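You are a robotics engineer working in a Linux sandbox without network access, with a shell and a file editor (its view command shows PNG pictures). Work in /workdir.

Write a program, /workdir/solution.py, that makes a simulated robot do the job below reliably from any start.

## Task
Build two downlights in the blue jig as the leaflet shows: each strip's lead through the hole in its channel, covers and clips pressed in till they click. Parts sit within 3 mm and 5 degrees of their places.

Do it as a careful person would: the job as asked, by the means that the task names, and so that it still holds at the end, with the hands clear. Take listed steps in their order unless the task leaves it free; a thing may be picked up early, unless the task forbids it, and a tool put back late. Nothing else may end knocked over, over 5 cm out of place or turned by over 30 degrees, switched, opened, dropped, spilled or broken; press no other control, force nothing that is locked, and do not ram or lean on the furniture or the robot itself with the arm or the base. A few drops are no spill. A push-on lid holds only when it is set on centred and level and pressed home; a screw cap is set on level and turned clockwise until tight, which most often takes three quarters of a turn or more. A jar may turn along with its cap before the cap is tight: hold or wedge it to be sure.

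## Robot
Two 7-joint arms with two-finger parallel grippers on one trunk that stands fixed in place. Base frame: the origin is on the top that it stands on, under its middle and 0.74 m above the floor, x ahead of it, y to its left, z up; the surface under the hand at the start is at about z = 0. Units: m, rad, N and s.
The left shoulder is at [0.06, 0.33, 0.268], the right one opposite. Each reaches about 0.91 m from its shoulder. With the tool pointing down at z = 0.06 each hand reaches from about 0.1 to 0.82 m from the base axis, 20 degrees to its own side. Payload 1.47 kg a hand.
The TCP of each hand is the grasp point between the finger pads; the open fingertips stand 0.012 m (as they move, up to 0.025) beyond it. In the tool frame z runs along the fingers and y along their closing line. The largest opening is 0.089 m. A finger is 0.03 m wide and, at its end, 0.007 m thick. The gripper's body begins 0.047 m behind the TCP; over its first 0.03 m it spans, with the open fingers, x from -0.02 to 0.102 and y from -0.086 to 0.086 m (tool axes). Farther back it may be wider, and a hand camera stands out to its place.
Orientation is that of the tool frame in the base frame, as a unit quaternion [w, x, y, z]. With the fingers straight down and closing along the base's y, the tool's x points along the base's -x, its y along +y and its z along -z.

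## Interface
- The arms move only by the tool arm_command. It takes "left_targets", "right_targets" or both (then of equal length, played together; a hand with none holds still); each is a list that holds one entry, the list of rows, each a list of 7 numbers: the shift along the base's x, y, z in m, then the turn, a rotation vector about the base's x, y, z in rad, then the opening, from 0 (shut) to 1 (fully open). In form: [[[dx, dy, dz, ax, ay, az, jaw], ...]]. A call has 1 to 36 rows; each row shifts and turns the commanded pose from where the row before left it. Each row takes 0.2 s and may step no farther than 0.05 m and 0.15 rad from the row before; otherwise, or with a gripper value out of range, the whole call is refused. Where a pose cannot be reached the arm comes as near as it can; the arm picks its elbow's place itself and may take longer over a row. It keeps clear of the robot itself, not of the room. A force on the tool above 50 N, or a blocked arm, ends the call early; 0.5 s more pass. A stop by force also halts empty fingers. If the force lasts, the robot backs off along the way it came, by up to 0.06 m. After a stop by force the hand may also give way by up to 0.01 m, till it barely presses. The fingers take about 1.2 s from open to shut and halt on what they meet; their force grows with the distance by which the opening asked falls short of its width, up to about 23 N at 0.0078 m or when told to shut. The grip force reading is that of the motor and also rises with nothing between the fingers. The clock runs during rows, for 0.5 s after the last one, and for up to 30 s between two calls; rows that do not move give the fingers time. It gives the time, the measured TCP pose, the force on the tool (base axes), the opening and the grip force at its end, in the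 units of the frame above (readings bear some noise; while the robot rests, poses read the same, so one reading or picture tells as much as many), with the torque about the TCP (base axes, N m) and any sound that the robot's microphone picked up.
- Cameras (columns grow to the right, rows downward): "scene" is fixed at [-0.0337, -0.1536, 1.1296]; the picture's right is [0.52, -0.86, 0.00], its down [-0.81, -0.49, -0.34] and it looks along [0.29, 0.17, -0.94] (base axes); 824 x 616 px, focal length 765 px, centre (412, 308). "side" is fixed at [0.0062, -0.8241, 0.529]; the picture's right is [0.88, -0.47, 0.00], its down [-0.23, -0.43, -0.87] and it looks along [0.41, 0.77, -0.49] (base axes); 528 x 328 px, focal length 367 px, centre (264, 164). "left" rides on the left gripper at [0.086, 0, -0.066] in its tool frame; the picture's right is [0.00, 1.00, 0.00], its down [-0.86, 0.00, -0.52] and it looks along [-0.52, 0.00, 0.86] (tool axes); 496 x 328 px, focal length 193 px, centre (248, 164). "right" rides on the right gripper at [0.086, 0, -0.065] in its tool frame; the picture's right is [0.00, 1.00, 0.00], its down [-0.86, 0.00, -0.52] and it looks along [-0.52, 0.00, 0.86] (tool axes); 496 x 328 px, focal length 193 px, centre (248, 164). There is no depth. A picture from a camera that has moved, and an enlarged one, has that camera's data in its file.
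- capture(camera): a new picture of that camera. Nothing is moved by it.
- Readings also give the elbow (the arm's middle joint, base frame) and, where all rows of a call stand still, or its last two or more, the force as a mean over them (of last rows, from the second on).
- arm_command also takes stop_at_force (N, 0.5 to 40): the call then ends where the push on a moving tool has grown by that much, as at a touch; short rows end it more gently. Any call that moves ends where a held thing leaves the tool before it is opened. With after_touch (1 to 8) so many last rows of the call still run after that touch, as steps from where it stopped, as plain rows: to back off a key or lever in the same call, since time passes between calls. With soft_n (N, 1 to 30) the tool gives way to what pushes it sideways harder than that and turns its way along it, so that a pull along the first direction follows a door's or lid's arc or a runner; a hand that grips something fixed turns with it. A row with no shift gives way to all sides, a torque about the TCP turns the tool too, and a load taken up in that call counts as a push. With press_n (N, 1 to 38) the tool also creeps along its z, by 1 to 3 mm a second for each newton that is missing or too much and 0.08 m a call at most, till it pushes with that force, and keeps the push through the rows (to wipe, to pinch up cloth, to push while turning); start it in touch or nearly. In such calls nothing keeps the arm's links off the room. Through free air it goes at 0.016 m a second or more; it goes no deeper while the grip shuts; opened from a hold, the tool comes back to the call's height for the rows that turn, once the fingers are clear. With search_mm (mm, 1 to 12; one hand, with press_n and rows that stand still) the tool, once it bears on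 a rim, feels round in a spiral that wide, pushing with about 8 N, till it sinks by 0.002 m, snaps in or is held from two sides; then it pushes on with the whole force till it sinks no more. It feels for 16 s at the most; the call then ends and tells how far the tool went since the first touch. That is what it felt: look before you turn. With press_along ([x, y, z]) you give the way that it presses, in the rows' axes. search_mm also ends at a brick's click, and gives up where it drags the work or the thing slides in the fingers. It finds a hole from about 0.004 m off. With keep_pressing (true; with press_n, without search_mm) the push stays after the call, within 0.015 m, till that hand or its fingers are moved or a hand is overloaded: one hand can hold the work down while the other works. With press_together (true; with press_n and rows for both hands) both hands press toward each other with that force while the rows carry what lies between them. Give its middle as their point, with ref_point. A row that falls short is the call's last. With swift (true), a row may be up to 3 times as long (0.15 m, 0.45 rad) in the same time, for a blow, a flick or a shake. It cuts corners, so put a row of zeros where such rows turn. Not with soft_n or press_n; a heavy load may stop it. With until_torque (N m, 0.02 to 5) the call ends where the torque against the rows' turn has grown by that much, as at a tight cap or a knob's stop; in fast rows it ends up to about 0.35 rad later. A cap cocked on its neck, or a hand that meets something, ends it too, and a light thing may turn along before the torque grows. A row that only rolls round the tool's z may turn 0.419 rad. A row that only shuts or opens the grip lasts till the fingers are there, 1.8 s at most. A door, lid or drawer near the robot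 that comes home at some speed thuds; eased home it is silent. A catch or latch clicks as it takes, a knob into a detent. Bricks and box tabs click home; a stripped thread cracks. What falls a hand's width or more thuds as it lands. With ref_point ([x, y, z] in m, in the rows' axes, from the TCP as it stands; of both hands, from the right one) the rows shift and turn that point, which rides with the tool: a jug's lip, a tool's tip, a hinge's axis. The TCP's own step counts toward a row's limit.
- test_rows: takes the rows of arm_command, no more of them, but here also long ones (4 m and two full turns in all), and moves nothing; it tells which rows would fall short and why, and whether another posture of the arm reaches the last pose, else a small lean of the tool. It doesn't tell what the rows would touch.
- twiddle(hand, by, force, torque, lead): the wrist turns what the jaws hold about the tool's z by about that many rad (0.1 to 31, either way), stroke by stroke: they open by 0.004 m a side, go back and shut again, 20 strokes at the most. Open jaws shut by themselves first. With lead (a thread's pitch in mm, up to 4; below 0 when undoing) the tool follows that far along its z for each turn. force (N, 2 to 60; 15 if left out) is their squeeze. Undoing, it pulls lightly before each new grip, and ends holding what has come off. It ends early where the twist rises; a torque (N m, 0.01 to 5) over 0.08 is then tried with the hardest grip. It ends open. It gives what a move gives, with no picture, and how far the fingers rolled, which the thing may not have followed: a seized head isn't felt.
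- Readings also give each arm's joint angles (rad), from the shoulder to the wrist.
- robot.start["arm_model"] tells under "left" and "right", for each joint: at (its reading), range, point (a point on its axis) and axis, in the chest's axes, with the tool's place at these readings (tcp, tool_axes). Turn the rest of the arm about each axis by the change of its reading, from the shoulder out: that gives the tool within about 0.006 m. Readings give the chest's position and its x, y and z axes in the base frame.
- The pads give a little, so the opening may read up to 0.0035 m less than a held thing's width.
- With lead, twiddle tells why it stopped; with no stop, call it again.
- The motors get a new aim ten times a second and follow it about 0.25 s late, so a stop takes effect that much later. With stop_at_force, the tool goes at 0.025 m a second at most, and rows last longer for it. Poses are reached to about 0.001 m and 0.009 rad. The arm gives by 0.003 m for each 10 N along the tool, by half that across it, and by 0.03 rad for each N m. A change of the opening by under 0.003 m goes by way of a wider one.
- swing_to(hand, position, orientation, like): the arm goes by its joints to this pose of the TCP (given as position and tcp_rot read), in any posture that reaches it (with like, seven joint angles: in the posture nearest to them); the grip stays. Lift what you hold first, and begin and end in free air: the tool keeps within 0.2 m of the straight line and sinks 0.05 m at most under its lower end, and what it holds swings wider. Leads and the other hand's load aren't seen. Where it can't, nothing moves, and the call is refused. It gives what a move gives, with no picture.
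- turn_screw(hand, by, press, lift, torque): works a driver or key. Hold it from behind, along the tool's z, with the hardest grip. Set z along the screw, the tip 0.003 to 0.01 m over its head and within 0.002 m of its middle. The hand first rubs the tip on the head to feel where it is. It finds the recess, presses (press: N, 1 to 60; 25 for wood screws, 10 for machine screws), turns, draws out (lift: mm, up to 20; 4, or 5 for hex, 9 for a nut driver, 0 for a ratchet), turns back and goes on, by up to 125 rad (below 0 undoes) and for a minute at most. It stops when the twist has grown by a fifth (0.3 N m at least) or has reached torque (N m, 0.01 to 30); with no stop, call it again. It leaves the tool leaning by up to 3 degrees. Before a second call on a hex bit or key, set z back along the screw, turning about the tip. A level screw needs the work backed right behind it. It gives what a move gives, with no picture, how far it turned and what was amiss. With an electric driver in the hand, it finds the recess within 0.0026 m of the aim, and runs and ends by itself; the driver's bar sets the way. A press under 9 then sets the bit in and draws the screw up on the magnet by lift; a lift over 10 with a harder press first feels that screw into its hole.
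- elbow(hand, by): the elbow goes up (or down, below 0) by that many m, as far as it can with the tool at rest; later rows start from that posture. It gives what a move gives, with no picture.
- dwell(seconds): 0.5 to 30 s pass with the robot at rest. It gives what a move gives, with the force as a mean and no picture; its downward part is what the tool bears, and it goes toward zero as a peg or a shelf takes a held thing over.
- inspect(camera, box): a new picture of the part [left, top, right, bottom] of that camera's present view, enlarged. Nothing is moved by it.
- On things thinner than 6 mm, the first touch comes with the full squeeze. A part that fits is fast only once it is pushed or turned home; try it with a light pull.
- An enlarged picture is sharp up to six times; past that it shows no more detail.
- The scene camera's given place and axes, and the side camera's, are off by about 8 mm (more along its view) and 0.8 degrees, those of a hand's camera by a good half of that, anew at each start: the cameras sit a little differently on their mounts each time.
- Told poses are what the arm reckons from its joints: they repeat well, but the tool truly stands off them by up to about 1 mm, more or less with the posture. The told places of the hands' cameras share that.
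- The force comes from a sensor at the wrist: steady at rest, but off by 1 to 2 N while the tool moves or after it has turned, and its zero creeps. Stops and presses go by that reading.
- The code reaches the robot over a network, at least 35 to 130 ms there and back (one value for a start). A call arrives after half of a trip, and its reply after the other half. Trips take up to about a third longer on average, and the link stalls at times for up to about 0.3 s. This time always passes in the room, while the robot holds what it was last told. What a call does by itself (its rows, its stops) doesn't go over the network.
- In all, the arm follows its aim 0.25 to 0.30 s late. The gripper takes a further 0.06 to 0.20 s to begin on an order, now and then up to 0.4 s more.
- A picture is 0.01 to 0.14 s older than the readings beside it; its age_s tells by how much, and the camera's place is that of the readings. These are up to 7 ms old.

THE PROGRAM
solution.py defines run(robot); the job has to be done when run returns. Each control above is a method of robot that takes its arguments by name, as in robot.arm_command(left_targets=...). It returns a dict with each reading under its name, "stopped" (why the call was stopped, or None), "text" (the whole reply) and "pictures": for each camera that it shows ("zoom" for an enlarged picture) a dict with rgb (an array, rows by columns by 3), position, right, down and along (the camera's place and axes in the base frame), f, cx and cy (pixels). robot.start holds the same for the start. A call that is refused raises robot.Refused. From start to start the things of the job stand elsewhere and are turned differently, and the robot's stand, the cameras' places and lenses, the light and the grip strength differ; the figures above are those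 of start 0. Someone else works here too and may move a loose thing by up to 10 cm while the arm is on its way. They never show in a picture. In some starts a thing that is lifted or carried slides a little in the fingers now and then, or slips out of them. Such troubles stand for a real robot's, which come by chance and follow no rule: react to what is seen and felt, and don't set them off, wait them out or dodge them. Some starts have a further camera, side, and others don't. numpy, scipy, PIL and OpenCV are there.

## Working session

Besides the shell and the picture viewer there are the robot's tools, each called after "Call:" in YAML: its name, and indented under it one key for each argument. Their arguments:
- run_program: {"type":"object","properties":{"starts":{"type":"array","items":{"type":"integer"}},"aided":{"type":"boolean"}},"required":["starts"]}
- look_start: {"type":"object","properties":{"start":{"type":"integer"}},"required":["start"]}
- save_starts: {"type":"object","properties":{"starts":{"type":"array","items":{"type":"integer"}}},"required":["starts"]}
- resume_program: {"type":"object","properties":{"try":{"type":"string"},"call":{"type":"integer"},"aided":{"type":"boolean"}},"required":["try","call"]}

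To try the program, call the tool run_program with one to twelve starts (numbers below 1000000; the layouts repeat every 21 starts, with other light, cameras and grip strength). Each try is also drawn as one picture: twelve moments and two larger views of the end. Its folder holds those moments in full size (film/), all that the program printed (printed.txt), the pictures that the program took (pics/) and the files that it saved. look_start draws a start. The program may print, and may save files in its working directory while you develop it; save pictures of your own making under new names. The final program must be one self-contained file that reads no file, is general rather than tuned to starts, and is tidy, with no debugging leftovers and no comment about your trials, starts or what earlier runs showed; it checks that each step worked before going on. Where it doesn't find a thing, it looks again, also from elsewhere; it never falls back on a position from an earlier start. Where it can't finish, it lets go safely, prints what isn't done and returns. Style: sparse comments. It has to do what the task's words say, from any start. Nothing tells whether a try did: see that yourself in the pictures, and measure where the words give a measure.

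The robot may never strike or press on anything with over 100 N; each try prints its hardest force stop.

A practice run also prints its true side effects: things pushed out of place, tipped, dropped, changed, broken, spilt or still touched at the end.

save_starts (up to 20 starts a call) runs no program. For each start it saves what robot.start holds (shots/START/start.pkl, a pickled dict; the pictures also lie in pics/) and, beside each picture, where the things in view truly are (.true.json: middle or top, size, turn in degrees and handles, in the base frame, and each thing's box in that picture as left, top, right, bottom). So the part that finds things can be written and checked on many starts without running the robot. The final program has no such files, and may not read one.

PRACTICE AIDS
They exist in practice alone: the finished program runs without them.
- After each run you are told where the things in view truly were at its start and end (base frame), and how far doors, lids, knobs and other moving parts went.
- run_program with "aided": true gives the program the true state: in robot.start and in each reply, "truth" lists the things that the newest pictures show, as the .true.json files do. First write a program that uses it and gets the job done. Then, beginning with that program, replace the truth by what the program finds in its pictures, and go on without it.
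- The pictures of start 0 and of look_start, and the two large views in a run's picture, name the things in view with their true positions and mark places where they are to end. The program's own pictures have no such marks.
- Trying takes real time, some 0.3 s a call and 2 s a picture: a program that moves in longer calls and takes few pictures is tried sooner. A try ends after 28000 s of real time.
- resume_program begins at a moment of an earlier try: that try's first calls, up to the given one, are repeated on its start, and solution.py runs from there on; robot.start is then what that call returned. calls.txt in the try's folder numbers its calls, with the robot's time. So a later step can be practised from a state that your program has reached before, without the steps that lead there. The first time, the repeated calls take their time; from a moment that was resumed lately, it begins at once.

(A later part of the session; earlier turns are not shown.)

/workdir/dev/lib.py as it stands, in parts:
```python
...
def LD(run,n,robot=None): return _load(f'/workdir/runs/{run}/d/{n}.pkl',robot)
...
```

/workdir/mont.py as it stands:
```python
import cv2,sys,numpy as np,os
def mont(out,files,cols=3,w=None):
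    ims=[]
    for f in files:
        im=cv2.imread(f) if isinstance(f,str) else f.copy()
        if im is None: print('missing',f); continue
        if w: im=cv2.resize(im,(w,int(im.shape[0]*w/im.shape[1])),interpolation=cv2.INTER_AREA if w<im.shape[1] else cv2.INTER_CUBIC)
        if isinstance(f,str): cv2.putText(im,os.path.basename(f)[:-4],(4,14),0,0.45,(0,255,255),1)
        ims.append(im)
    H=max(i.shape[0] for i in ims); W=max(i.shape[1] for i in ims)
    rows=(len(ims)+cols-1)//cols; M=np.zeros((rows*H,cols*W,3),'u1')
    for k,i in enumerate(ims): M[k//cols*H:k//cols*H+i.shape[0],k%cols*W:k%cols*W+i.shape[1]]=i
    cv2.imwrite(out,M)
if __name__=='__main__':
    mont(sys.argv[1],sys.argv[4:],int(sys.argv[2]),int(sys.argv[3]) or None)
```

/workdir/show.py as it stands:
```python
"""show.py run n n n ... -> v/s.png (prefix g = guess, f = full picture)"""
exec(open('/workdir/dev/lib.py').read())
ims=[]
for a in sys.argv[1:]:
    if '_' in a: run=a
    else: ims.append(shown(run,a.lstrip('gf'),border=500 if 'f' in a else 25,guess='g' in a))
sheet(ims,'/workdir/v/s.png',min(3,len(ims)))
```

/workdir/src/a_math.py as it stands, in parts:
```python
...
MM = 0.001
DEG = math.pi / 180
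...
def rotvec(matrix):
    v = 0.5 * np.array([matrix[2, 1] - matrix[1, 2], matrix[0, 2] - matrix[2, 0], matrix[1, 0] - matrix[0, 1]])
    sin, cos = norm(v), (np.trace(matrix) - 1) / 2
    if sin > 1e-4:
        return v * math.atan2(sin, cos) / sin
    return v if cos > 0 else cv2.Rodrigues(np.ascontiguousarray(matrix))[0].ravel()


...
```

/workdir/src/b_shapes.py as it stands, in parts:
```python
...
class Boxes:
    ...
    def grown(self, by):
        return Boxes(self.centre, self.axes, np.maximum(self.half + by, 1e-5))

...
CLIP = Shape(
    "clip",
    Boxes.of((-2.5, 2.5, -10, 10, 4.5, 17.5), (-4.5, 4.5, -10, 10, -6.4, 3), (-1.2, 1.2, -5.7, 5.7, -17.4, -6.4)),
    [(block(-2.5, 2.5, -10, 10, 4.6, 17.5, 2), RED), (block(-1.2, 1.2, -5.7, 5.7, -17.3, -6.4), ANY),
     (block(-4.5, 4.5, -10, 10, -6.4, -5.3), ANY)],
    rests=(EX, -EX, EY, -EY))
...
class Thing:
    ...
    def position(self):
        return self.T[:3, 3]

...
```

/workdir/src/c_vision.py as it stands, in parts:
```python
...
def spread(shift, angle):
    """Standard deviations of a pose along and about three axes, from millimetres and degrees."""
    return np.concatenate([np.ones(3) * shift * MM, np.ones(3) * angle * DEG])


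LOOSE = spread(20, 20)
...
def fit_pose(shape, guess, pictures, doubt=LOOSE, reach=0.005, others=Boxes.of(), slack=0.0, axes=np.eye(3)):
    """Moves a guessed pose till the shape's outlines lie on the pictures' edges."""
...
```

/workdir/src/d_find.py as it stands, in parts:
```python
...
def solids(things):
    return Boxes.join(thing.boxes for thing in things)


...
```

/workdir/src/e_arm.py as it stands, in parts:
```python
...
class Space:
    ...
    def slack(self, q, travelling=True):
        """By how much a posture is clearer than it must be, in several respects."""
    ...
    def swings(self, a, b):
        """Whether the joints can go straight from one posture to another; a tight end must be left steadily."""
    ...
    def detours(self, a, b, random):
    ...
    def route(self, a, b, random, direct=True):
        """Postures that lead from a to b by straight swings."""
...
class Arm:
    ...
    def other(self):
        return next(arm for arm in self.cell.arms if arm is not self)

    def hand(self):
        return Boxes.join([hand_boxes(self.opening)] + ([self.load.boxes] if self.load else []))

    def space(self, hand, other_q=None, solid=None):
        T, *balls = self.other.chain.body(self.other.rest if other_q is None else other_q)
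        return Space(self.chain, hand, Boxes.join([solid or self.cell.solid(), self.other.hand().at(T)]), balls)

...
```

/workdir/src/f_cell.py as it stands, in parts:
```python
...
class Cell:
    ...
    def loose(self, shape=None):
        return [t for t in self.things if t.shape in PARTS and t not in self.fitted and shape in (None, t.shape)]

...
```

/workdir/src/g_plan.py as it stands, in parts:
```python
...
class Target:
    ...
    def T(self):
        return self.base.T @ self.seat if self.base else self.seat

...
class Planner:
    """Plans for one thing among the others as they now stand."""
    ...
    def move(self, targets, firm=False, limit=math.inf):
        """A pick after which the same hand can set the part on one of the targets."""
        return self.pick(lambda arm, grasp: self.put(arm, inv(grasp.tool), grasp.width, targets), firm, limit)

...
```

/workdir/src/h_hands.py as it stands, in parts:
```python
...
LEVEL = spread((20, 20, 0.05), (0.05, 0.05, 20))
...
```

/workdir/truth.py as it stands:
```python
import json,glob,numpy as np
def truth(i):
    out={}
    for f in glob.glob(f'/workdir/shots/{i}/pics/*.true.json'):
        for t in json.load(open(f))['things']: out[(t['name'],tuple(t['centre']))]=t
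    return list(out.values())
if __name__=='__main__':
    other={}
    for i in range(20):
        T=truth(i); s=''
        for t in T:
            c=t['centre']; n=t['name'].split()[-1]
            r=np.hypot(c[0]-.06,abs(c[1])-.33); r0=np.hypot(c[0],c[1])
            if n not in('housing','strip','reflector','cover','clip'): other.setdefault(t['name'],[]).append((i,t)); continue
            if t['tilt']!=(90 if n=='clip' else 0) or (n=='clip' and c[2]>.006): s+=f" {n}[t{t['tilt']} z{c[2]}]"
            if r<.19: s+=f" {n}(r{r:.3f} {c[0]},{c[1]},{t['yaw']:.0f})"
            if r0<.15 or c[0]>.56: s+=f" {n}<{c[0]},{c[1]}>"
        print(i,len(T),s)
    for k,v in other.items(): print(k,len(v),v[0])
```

Call:
resume_program:
  try: "008_start4"
  call: 460

```text
start 4: the program ran to its end; ended at 750 s after 112 calls; force stops 0; side effects: none; picture: runs/011_start4/film.png
truly, at the start (base frame, m): downlight housing middle [0.305, 0.395, 0.024], turned 1.0 degrees; wired led strip middle [0.437, 0.609, 0.02], turned -61.0 degrees; channel reflector middle [0.134, 0.166, 0.011], turned 78.0 degrees; wired led strip middle [0.4, 0.31, 0.02], turned -168.0 degrees; channel reflector middle [0.197, -0.097, 0.011], turned 1.0 degrees; downlight housing middle [0.208, 0.559, 0.024], turned -81.0 degrees; wired led strip middle [0.49, 0.431, 0.034], turned 0.0 degrees; channel reflector middle [0.181, -0.253, 0.011], turned 81.0 degrees; wired led strip middle [0.305, 0.19, 0.03], turned 39.0 degrees; channel reflector middle [0.297, -0.25, 0.011], turned -58.0 degrees; channel cover middle [0.417, -0.001, 0.007], turned 30.0 degrees; spring clip middle [0.625, 0.47, 0.005], turned 138.0 degrees; channel cover middle [0.42, -0.093, 0.007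], turned 1.0 degrees; spring clip middle [0.491, 0.065, 0.005], turned 173.0 degrees; channel cover middle [0.456, -0.161, 0.007], turned -1.0 degrees; spring clip middle [0.514, 0.163, 0.005], turned -76.0 degrees
truly, at the end (base frame, m): downlight housing middle [0.33, 0.236, 0.054], turned 0.0 degrees; channel reflector middle [0.331, 0.261, 0.067], turned 0.0 degrees; downlight housing middle [0.33, 0.105, 0.054], turned 179.0 degrees; channel cover middle [0.33, 0.262, 0.08], turned -180.0 degrees; spring clip middle [0.625, 0.47, 0.005], turned 138.0 degrees; channel cover middle [0.33, 0.131, 0.079], turned -1.0 degrees; spring clip middle [0.248, 0.106, 0.057], turned 0.0 degrees; channel cover middle [0.33, 0.079, 0.079], turned 0.0 degrees; spring clip middle [0.514, 0.163, 0.005], turned -76.0 degrees; channel cover middle [0.33, 0.21, 0.079], turned 0.0 degrees; spring clip middle [0.161, 0.041, 0.005], turned -45.0 degrees; strip holder middle [0.49, 0.455, 0.028], turned -90.0 degrees
524 the right arm found no way
546 the right arm found no way
572 the right arm found no way
ARTS)
               ~~~~~~~~~~~~^^^^^^^
  File "solution.py", line 1949, in fit_all
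    DEBUG("SETBACK", setback)
    ~~~~~^^^^^^^^^^^^^^^^^^^^
  File "solution.py", line 2076, in DEBUG
    if _S[0]>=3: raise RuntimeError('enough')
                 ^^^^^^^^^^^^^^^^^^^^^^^^^^^^
RuntimeError: enough
```

```bash
cd /workdir && cut -c1-210 runs/011_start4/log.txt | head -100
```

```text
[460 0s] bench [-101.8 -476.9] [732. 776.] [array([-4.5,  1.2,  3.1]), array([ 3.4, -0.1, -5.5])] missing []
[460 0s]     stand [0. 0. 0.] yaw 0.0 tilt 0.0
[460 0s]     jig [331.3 168.5  -0. ] yaw -0.1 tilt 0.0
[460 0s]     rack [490.8 457.5  -0. ] yaw -0.1 tilt 0.0
[460 0s]     clip holder [476.5 170.1   0. ] yaw -0.1 tilt 0.0
[460 0s]     leaflet [536.2  88.1   0. ] yaw 0.0 tilt 0.0
[460 0s]     carton [ 661.2 -321.9    0. ] yaw 90.0 tilt 0.0
[460 0s]     carton [669.2 680.1   0. ] yaw 90.0 tilt 0.0
[460 0s]     clip [515.3 162.3   4.5] yaw -56.5 tilt 90.0
[460 0s]     clip [419.8 261.   13. ] yaw -2.9 tilt 130.6
[460 0s]     clip [625.7 469.5   4.5] yaw 144.9 tilt 90.0
[460 0s]     clip [ 380.  -356.9    4.5] yaw -108.4 tilt 90.0
[460 0s]     housing [331.2 235.5  29.8] yaw 0.2 tilt 0.0
[460 0s]     housing [331.7 104.9  29.9] yaw 0.1 tilt 0.1
[460 0s]     strip [331.1 208.7  55.2] yaw 179.9 tilt 0.0
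[460 0s]     strip [331.  260.1  55. ] yaw 0.0 tilt 0.1
[460 0s]     strip [331.4 129.5  55.2] yaw -0.1 tilt 0.0
[460 0s]     strip [331.5  77.5  55.1] yaw -0.1 tilt 0.1
[460 0s]     reflector [331.3 207.5  76.5] yaw -179.9 tilt 0.0
[460 0s]     reflector [331.3 259.8  76.5] yaw 0.1 tilt 0.0
[460 0s]     reflector [331.3 129.4  76.6] yaw 179.9 tilt 0.0
[460 0s]     reflector [331.4  78.9  76.4] yaw -0.1 tilt 0.1
[460 0s]     cover [331.8 209.2  85.9] yaw -179.8 tilt 0.0
[460 0s]     cover [331.9  79.3  85.8] yaw 179.8 tilt 0.1
[460 0s]     cover [331.5 130.9  85.9] yaw 0.1 tilt 0.1
[460 0s]     cover [331.1 261.5  85.8] yaw -179.8 tilt 0.0
[460 0s] PLAN clip [ 380.  -356.9    4.5] yaw -108.4 tilt 90.0 right cost 1.2 width 20 open 34 tooltilt 48 at [25.5  0.  11.9]
[461 564s]   . swing r  [503.4 -79.6 217.3] F [ 0.5  0.9 -2.3] w 46.0  q=0.67,0.07,0.04,2.07,-0.64,0.99,0.01
[462 567s]   . swing r  [ 371.2 -348.5  145.3] F [ 0.6  0.3 -2.5] w 46.0  q=0.23,-0.64,0.06,3.03,-1.24,0.72,2.05
[464 569s]   . arm_c r {'rows': '1 [0. 0. 0.] jaw 34.0'} [ 371.5 -348.2  145.3] F [ 0.5  0.2 -2.5] w 34.0  
[465 569s] take #1 clip bel 1.00 sup 1.00 n 88 d=[ 0.7 -1.3 -0. ] r=[-0.  -0.   0.5] [ 380.7 -358.1    4.5] yaw 137.0 tilt 90.0
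[466 574s]   . arm_c r {'stop_at_force': 8, 'rows': '22 [  0.7  -1.6 -95.6] jaw 34.0'} [ 371.6 -350.5   49.1] F [ 0.4  0.1 -0.3] w 34.0  q=0.15,-0.13,0.12,2.94,-1.79,0.70,2.72
[467 574s] take #2 clip bel 1.00 sup 0.99 n 206 d=[-0. -0. -0.] r=[-0.  -0.  -0.2] [ 380.7 -358.2    4.5] yaw 137.6 tilt 90.0
[468 576s]   . arm_c r {'stop_at_force': 3.5, 'rows': '7 [  0.6   0.7 -19.1] jaw 34.0'} [ 372.3 -349.6   30.4] F [-0.2 -0.3 -0.1] w 34.0  
[469 578s]   . arm_c r {'rows': '1 [0. 0. 0.] jaw 0.0'} [ 372.1 -349.6   30.3] F [-0.1 -0.3 -0.4] w 19.9  
[470 579s]   . arm_c r {'stop_at_force': 10, 'rows': '4 [ 0.1 -0.2 19.7] jaw 0.0'} [ 372.3 -349.4   50. ] F [0.  0.1 0.3] w 19.9  
[471 581s]   . arm_c r {'rows': '7 [-0.7  1.  95. ] jaw 0.0'} [ 372.1 -348.3  144.9] F [0.1 0.3 0. ] w 19.9  q=0.22,-0.63,0.08,3.02,-1.24,0.72,2.05
[472 581s] load #3 clip bel 0.97 sup 0.91 n 113 tool d=[-0.2 -0.2 -0.2] r=[ 0. -0. -0.] 
[473 586s]   . swing r  [223.5 105.5 154.6] F [-0.3  0.1  2.3] w 19.9  q=1.36,0.09,0.14,2.28,-0.95,0.98,-1.00
[475 588s] load #4 clip bel 0.88 sup 0.87 n 130 tool d=[0.1 0.2 0.1] r=[ 0.1 -0.  -0.1] 
[476 588s] base #5 housing bel 0.92 sup 0.92 n 69 d=[0.9 1.2 0. ] r=[ 0.  -0.  -0.3] [332.6 106.1  29.9] yaw -0.2 tilt 0.1
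[477 592s]   . arm_c r {'stop_at_force': 8, 'rows': '17 [  0.8   1.  -70.8] jaw 0.0'} [225.2 106.3  84.3] F [-0.3 -0.2 -0.2] w 19.9  q=1.44,0.25,0.04,2.29,-1.08,0.87,-0.83
[478 592s] load #6 clip bel 0.95 sup 0.95 n 130 tool d=[-0.2 -0.1 -0.2] r=[ 0. -0. -0.] 
[479 592s] base #7 housing bel 0.00 sup 0.00 n 0 d=[0. 0. 0.] r=[0. 0. 0.] [332.6 106.1  29.9] yaw -0.2 tilt 0.1
[480 593s]   . arm_c r {'stop_at_force': 8, 'rows': '1 [-0.5  0.2 -0.6] jaw 0.0'} [225.  106.2  83. ] F [-0.1  0.1 -0.2] w 19.9  
[481 595s]   . arm_c r {'stop_at_force': 3.5, 'rows': '21 [ -0.3   0.3 -20.3] jaw 0.0'} [224.6 106.8  77.9] F [-0.3 -0.2 -0.1] w 19.9 STOP row 8 ( the force on the tool changed by as much as  
[481 595s] touch [-0.1  0.3 10.2] False
[482 596s]   . arm_c r {'stop_at_force': 8, 'rows': '4 [ 0.1 -0.3  5.8] jaw 0.0'} [225.  107.   83.6] F [-0.1 -0.2  0. ] w 19.9  
[483 596s] load #8 clip bel 0.88 sup 0.83 n 127 tool d=[0.  0.2 0.2] r=[ 0.   0.  -0.1] 
[484 596s] base #9 housing bel 0.00 sup 0.00 n 0 d=[0. 0. 0.] r=[0. 0. 0.] [332.6 106.1  29.9] yaw -0.2 tilt 0.1
[485 598s]   . arm_c r {'stop_at_force': 8, 'rows': '1 [-0.4 -0.7  0.2] jaw 0.0'} [225.2 105.9  84.5] F [-0.1 -0.2 -0.1] w 19.9  
[486 600s]   . arm_c r {'stop_at_force': 3.5, 'rows': '22 [ -0.6   0.4 -21.7] jaw 0.0'} [223.9 106.2  76.1] F [-0.3 -0.2  0.2] w 19.9 STOP row 11  the force on the tool changed by as much as  
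[486 600s] touch [-0.7 -0.1  8.3] False
[487 602s]   . arm_c r {'stop_at_force': 8, 'rows': '4 [0.7 0.1 7.7] jaw 0.0'} [225.3 105.9  84.3] F [-0.4 -0.2 -0.4] w 19.9  
[488 602s] load #10 clip bel 0.92 sup 0.86 n 129 tool d=[-0.1 -0.1 -0. ] r=[ 0. -0. -0.] 
[489 602s] base #11 housing bel 0.00 sup 0.00 n 0 d=[0. 0. 0.] r=[0. 0. 0.] [332.6 106.1  29.9] yaw -0.2 tilt 0.1
[490 603s]   . arm_c r {'stop_at_force': 8, 'rows': '1 [-2.7  0.6 -0.6] jaw 0.0'} [223.2 106.9  84.4] F [-0.2  0.2  0.1] w 19.9  
[491 607s]   . arm_c r {'stop_at_force': 3.5, 'rows': '22 [ -0.6  -0.4 -21.7] jaw 0.0'} [222.8 106.5  68.6] F [ 0.1 -0.5 -1.1] w 19.9 STOP row 18  the force on the tool changed by as much as  
[491 607s] HEARD ['heard: snap'] snap
[491 607s] touch [0.2 0.  0.9] True
[492 608s]   . arm_c r {'rows': '1 [0. 0. 0.] jaw 34.0'} [222.8 106.2  69.5] F [ 0.1  0.1 -0.3] w 34.4  
[493 610s]   . arm_c r {'stop_at_force': 8, 'rows': '4 [-0.2  0.3 18.2] jaw 34.0'} [222.3 106.6  87.8] F [ 0.2  0.1 -0.1] w 34.4  
[494 612s]   . arm_c r {'rows': '6 [ 1.5 -1.7 66.7] jaw 34.0'} [223.5 105.4 154.5] F [ 0.1 -0.2 -0.3] w 34.4  q=1.41,0.08,0.09,2.29,-0.95,0.97,-1.00
[495 612s] placed #12 clip bel 0.99 sup 0.97 n 90 d=[ 0.4  0.1 -0. ] r=[-0.  -0.  -0.3] [251.  106.5  56.1] yaw 179.5 tilt 0.1
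[495 612s] PLAN clip [419.8 261.   13. ] yaw -2.9 tilt 130.6 left cost 3.6 width 20 open 34 tooltilt 16 at [26.3  0.   1.9]
[496 644s]   . swing r  [ 451.8 -289.1  268.2] F [ 0.4  0.4 -1.2] w 34.4  q=0.31,-0.26,0.04,2.24,-0.48,1.25,-0.50
[497 646s]   . swing r  [ 270.8 -541.5  360.7] F [ 1.3  0.1 -1.6] w 34.4  q=-0.76,-0.61,-0.02,2.20,-0.01,1.54,0.02
[499 651s]   . swing l  [470.2 261.3 143. ] F [1.2 0.3 0.3] w 44.3  q=1.99,-0.94,-1.56,2.04,-0.78,1.49,-2.46
[501 653s]   . arm_c l {'rows': '1 [0. 0. 0.] jaw 34.0'} [470.1 261.5 142.8] F [1.  0.1 0.4] w 33.6  
[502 653s] take #13 clip bel 0.99 sup 0.98 n 98 d=[-0.7 -0.4 -2.2] r=[-1.1 -4.2  1.2] [419.1 260.6  10.8] yaw -0.4 tilt 126.3
[503 658s]   . arm_c l {'stop_at_force': 8, 'rows': '21 [-27.8  -0.9 -90.3] jaw 34.0'} [441.7 261.2  51.9] F [-0.2  0.4  0.1] w 33.6  q=1.92,-1.00,-1.69,2.28,-0.98,1.23,-2.37
[504 658s] take #14 clip bel 0.99 sup 0.98 n 98 d=[0. 0. 0.] r=[0. 0. 0.] [419.1 260.6  10.8] yaw -0.4 tilt 126.3
[505 660s]   . arm_c l {'stop_at_force': 3.5, 'rows': '8 [ -5.5  -0.9 -21. ] jaw 34.0'} [435.9 260.7  31.2] F [ 0.   0.1 -0.1] w 33.6  
[506 662s]   . arm_c l {'rows': '1 [0. 0. 0.] jaw 0.0'} [435.9 260.7  31.3] F [-0.1  0.  -0.2] w 19.9  
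[507 663s]   . arm_c l {'stop_at_force': 10, 'rows': '4 [ 5.8 -0.1 18.8] jaw 0.0'} [441.2 260.4  49.9] F [ 0.   0.  -0.3] w 19.9  
[508 666s]   . arm_c l {'rows': '7 [28.6  1.2 93.2] jaw 0.0'} [469.8 261.4 143.8] F [-0.2  0.  -0.1] w 19.9  q=1.99,-0.93,-1.56,2.04,-0.77,1.49,-2.47
[509 666s] load #15 clip bel 0.98 sup 0.93 n 140 tool d=[-0.8 -1.  -0.4] r=[-0.   0.5 -0.2] 
[510 668s]   . swing l  [349.8 117.1 278.5] F [-0.6  0.  -0.4] w 19.9  q=1.58,-0.52,-0.79,2.21,-0.31,1.39,-1.10
[511 670s]   . swing l  [158.8  42.6 145. ] F [-0.4 -0.2 -0.4] w 19.9  q=1.12,-0.10,0.01,2.38,0.15,1.28,0.27
[513 672s] load #16 clip bel 0.52 sup 0.87 n 134 tool d=[ 0.2  0.1 -0. ] r=[ 0.1 -0.  -0. ] 
[514 677s]   . arm_c l {'stop_at_force': 8, 'rows': '22 [ -0.5   0.8 -99. ] jaw 0.0'} [158.8  42.7  45.3] F [-0.3  0.   0. ] w 19.9  q=1.11,0.12,0.03,2.47,0.18,0.97,0.22
[515 677s] load #17 clip bel 0.89 sup 0.92 n 134 tool d=[-0.  -0.1  0. ] r=[ 0.   0.2 -0. ] 
[516 678s]   . arm_c l {'stop_at_force': 8, 'rows': '1 [-0.   0.3  1. ] jaw 0.0'} [159.   42.8  46.4] F [ 0.   0.1 -0.1] w 19.9  
[517 680s]   . arm_c l {'stop_at_force': 3.5, 'rows': '9 [ -0.2   0.2 -17.1] jaw 0.0'} [158.9  42.8  29.4] F [0.2 0.1 0.4] w 19.9  
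[517 680s] touch [ 0.1 -0.2 -0.9] False
[518 681s]   . arm_c l {'rows': '1 [0. 0. 0.] jaw 34.0'} [158.9  42.8  29.4] F [0.1 0.  0.1] w 34.4  
[519 683s]   . arm_c l {'stop_at_force': 8, 'rows': '5 [-0.1  0.2 20.9] jaw 34.0'} [158.9  43.1  50.4] F [-0.1  0.  -0.3] w 34.4  
[520 685s]   . arm_c l {'rows': '7 [-0.1 -0.2 94.8] jaw 34.0'} [158.7  43.5 145.2] F [-0.1  0.1 -0.2] w 34.4  q=1.08,-0.10,0.04,2.38,0.16,1.29,0.26
[521 685s] placed #18 clip bel 0.99 sup 0.97 n 109 d=[ 0.7 -0.8  0. ] r=[0.  0.  0.2] [160.7  42.4   4.5] yaw -50.8 tilt 90.0
[521 685s] PLAN clip [160.7  42.4   4.5] yaw -50.8 tilt 90.0 right cost 0.7 width 20 open 34 tooltilt 69 at [20.7  0.  21.7]
[522 688s]   . swing l  [371.  258.1 252.7] F [-0.3 -0.2 -0.1] w 34.4  q=0.14,-0.35,0.03,2.29,0.08,1.41,0.13
[523 690s]   . swing l  [271.2 541.2 360.7] F [-0.2  0.1 -0.2] w 34.4  q=-0.76,-0.60,-0.02,2.20,-0.01,1.54,0.01
[524 691s] SETBACK the right arm found no way
[525 699s]   . swing l  [233.5 108.4 193. ] F [0.  0.3 0. ] w 34.4  q=0.32,-0.34,0.02,2.61,0.72,1.42,-2.43
[527 702s]   . arm_c l {'rows': '1 [0. 0. 0.] jaw 88.9'} [233.7 108.6 193.1] F [0.  0.3 0.1] w 88.8  
[532 704s]   . swing l  [144.2  48.  211.4] F [ 0.5  0.2 -0.1] w 88.8  q=1.09,-0.74,-0.01,2.76,0.34,1.02,-1.54
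[538 709s]   . swing l  [141.7   3.6 212.7] F [-0.6  0.  -0.6] w 88.8  q=1.57,-0.50,-0.03,2.60,-0.45,1.03,1.10
[543 710s] update #19 3 pictures
[543 710s] PLAN clip [162.3  40.4   4.5] yaw -20.3 tilt 90.0 right cost 0.7 width 20 open 34 tooltilt 69 at [20.7  0.  21.7]
[544 714s]   . swing l  [377.  254.7 284.7] F [-0.4  0.1 -0.6] w 88.8  q=0.39,-0.55,-0.01,2.40,-0.22,1.28,0.55
```

View /workdir/runs/011_start4/film.png

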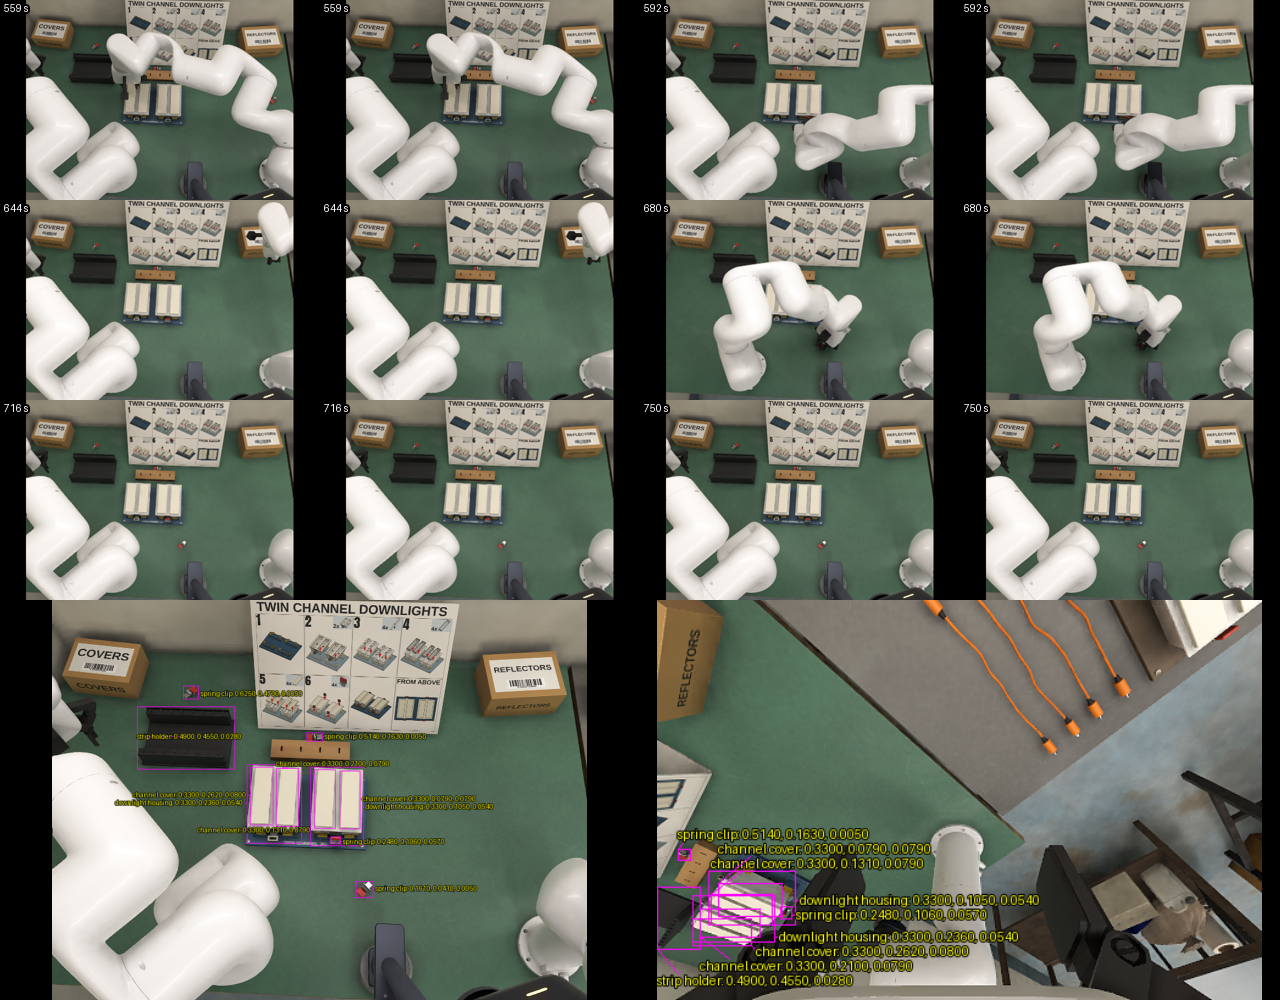

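```bash
cd /workdir && python3 show.py 011_start4 f5 f6 f7 f12 f15 f17
```

```text
(no output)
```

View /workdir/v/s.png

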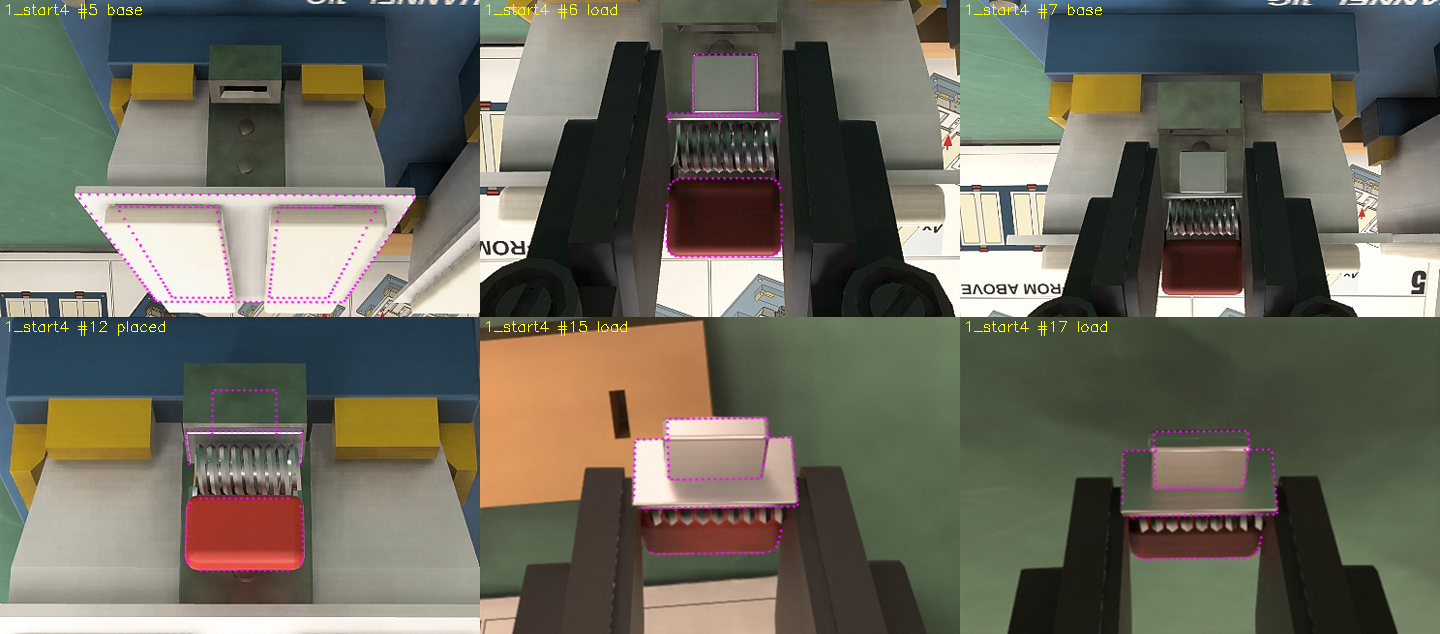

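```bash
cd /workdir && python3 - <<'E'
exec(open('/workdir/dev/lib.py').read())
for n in (5,12):
  d=LD('011_start4',n)
  oth=solids(d['things']).grown(1.5*MM if n==5 else -0.5*MM)
  for name,db in (('level',LEVEL),('freez',spread(20,(0.05,0.05,20))),('free',LOOSE),('0.5deg',spread(20,(0.5,0.5,20)))):
    f=fit_pose(d['shape'],d['guess'],[d['picture']],db,0.004,oth,0.15*MM)
    print(n,name,f.T[:3,3]/MM,rotvec(f.T[:3,:3]@d['guess'][:3,:3].T)/DEG,f.support,f.count)
  print(d['picture'].eye, d['picture'].T[:3,2])
for n in (1,2,3,4,6,8,10):
  d=LD('011_start4',n)
  f=fit_pose(d['shape'],d['T'],[d['picture']],spread(20,0.05),0.002,slack=0.1*MM)
  print(n,d['tag'],(f.T-d['T'])[:3,3]/MM, 'cam',(f.T-d['T'])[:3,3]@d['picture'].T[:3,:3]/MM,f.support)
E
sed -n 100,140p runs/011_start4/log.txt | cut -c1-200 | grep -v '  \. '
```

```text
5 level [332.6221 106.1295  29.8614] [ 0.0272 -0.0097 -0.3023] 0.9177557647560228 69
5 freez [331.583  105.8065  30.2929] [ 0.027  -0.0017 -0.3419] 0.9531016767864819 71
5 free [331.618  105.9845  30.2057] [ 0.2019  0.0437 -0.1146] 0.9688977870318083 70
5 0.5deg [331.6319 105.9725  30.2148] [ 0.1891  0.0336 -0.1298] 0.9688977870318083 70
[0.111  0.1091 0.1468] [ 0.9594  0.0066 -0.2821]
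12 level [250.8639 106.4458  56.0682] [-0.0022 -0.0089 -0.2999] 0.7930163511342965 90
12 freez [251.0301 106.4241  55.9325] [-0.0021 -0.0042 -0.2717] 0.8108941241072661 90
12 free [249.8298 106.4004  57.2241] [-0.7163 -5.2471 -3.314 ] 0.7870532557702699 89
12 0.5deg [251.6235 106.3608  55.7162] [-0.1799 -0.5373 -0.5739] 0.7930163511342965 90
[0.1105 0.1094 0.1465] [ 0.9595  0.0056 -0.2816]
1 take [ 0.002   0.0001 -0.4097] cam [-0.0044  0.1137  0.3936] 0.9766311137087612
2 take [ 0.0044 -0.0044 -0.5575] cam [-0.0009  0.1532  0.5361] 0.9630296596656709
3 load [-0.0093  0.0649 -0.3855] cam [-0.0417  0.159   0.3548] 0.8583616600867413
4 load [-0.3301  0.2177 -0.01  ] cam [ 0.2198 -0.1026 -0.3125] 0.7444195941312016
6 load [ 0.8529 -0.0156  0.1039] cam [-0.0198  0.3407  0.7887] 0.7862459981832637
8 load [0.7258 0.0121 0.0059] cam [0.015  0.2091 0.695 ] 0.7771158912946802
10 load [ 0.6307 -0.0296  0.0261] cam [-0.0268  0.2027  0.598 ] 0.8343706296157924
[546 717s] SETBACK the right arm found no way
[569 743s] update #20 3 pictures
[569 743s] PLAN clip [162.   40.9   4.5] yaw -31.8 tilt 90.0 right cost 0.7 width 20 open 34 tooltilt 69 at [-20.7   0.   21.7]
[572 750s] SETBACK the right arm found no way
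[572 750s] Traceback (most recent call last):
  File "solution.py", line 1947, in fit_all
    self.advance(shape)
    ~~~~~~~~~~~~^^^^^^^
  File "solution.py", line 1899, in advance
    pick_up(*best)
    ~~~~~~~^^^^^^^
  File "solution.py", line 1675, in pick_up
    take(thing, visit)
    ~~~~^^^^^^^^^^^^^^
  File "solution.py", line 1644, in take
    arm.swing(visit.q, visit.hover)
    ~~~~~~~~~^^^^^^^^^^^^^^^^^^^^^^
  File "solution.py", line 1092, in swing
    raise Setback(f"the {self.name} arm found no way")
<run_path>.Setback: the right arm found no way

During handling of the above exception, another exception occurred:

Traceback (most recent call last):
  File "solution.py", line 2063, in run
    _run(robot)
    ~~~~^^^^^^^
  File "solution.py", line 1960, in run
    print("done" if Fitter(cell).build() else "not done")
                    ~~~~~~~~~~~~~~~~~~^^
```

```bash
cd /workdir && cat > /tmp/r1.py <<'E'
exec(open('/workdir/dev/lib.py').read())
Thing.belief=.8
f,st=LD('011_start4','ck521'); c=f.cell
th=[t for t in c.loose(CLIP) if t.position[0]<.2][0]
v=Planner(c,th).move(f.open_seats[CLIP],True)
arm=v.arm; print(arm.name,v.cost,v.q,v.back,v.hover[:3,3],v.goal[:3,3])
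sp=arm.space(arm.hand(),arm.other.rest)
print(sp.slack(arm.q),sp.slack(v.q),arm.q)
for s in np.linspace(0,1,11): print(s, sp.slack(arm.q+s*(v.q-arm.q)))
t0=time.time(); print(sp.route(arm.q,v.q,c.random),time.time()-t0)
for i,q in enumerate(itertools.islice(sp.detours(arm.q,v.q,c.random),20)):
    if i%2: print(i,None if q is None else (sp.slack(q), sp.swings(v.q,q)))
E
python3 /tmp/r1.py | cut -c1-200
```

```text
right 0.6958962602816345 [ 2.5508  1.4412 -1.157   1.4823  0.2961  1.723   2.0678] [-0.662   0.6582  0.3584] [0.1122 0.0906 0.0432] [0.1453 0.0577 0.0252]
[0.1495 0.2563 0.1274 0.1946 0.3255 0.6673 0.018  0.2606] [ 0.0114  0.0234  0.0941  0.314   0.0607  0.0584 -0.0037 -0.0556] [-0.756 -0.604 -0.019  2.203 -0.012  1.538  0.014]
0.0 [0.1495 0.2563 0.1274 0.1946 0.3255 0.6673 0.018  0.2606]
0.1 [0.1833 0.3266 0.1182 0.2116 0.3298 0.6562 0.018  0.2213]
0.2 [0.2055 0.2329 0.111  0.2277 0.3356 0.6265 0.018  0.1773]
0.30000000000000004 [0.1463 0.1583 0.1066 0.2427 0.3398 0.5792 0.018  0.1271]
0.4 [0.1076 0.1196 0.1055 0.2566 0.3434 0.5122 0.018  0.0773]
0.5 [0.1094 0.1214 0.1075 0.2693 0.3474 0.4364 0.018  0.0328]
0.6000000000000001 [ 0.1205  0.1325  0.1118  0.2808  0.2524  0.3383  0.018  -0.0029]
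0.7000000000000001 [ 0.0349  0.0469  0.1108  0.2911  0.1207  0.2216 -0.0121 -0.035 ]
0.8 [-0.0012  0.0139  0.1042  0.3     0.0068  0.1313 -0.0499 -0.0541]
0.9 [-0.0752 -0.0632  0.0992  0.3077 -0.0571  0.0542 -0.0264 -0.0602]
1.0 [ 0.0114  0.0234  0.0941  0.314   0.0607  0.0584 -0.0037 -0.0556]
None 1.438110113143921
1 (array([ 0.009 ,  0.021 ,  0.0948,  0.3131,  0.0304,  0.0385, -0.0018, -0.0056]), False)
3 (array([-0.0403, -0.0283,  0.1048,  0.3087, -0.0124,  0.0056,  0.0124, -0.0055]), True)
5 (array([-0.0406, -0.0286,  0.0799,  0.3266,  0.0059, -0.0114, -0.0446, -0.0056]), True)
7 (array([-0.0075,  0.0045,  0.1034,  0.2819,  0.0704,  0.081 , -0.0577, -0.0056]), True)
9 (array([ 0.0308,  0.0428,  0.0804,  0.319 ,  0.0817,  0.074 , -0.0167, -0.0056]), True)
11 (array([0.0013, 0.0133, 0.0897, 0.3139, 0.0003, 0.0004, 0.0062, 0.0744]), True)
13 (array([-0.0271, -0.0151,  0.101 ,  0.3092, -0.0454, -0.0295,  0.018 ,  0.0744]), True)
15 (array([-0.0437, -0.0317,  0.0748,  0.3273, -0.0399, -0.0525, -0.0486,  0.0744]), True)
17 (array([-0.0264, -0.0144,  0.098 ,  0.2805,  0.029 ,  0.0458, -0.0094,  0.0744]), False)
19 (array([0.0226, 0.0346, 0.0771, 0.3201, 0.0509, 0.0246, 0.0122, 0.0744]), False)
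```

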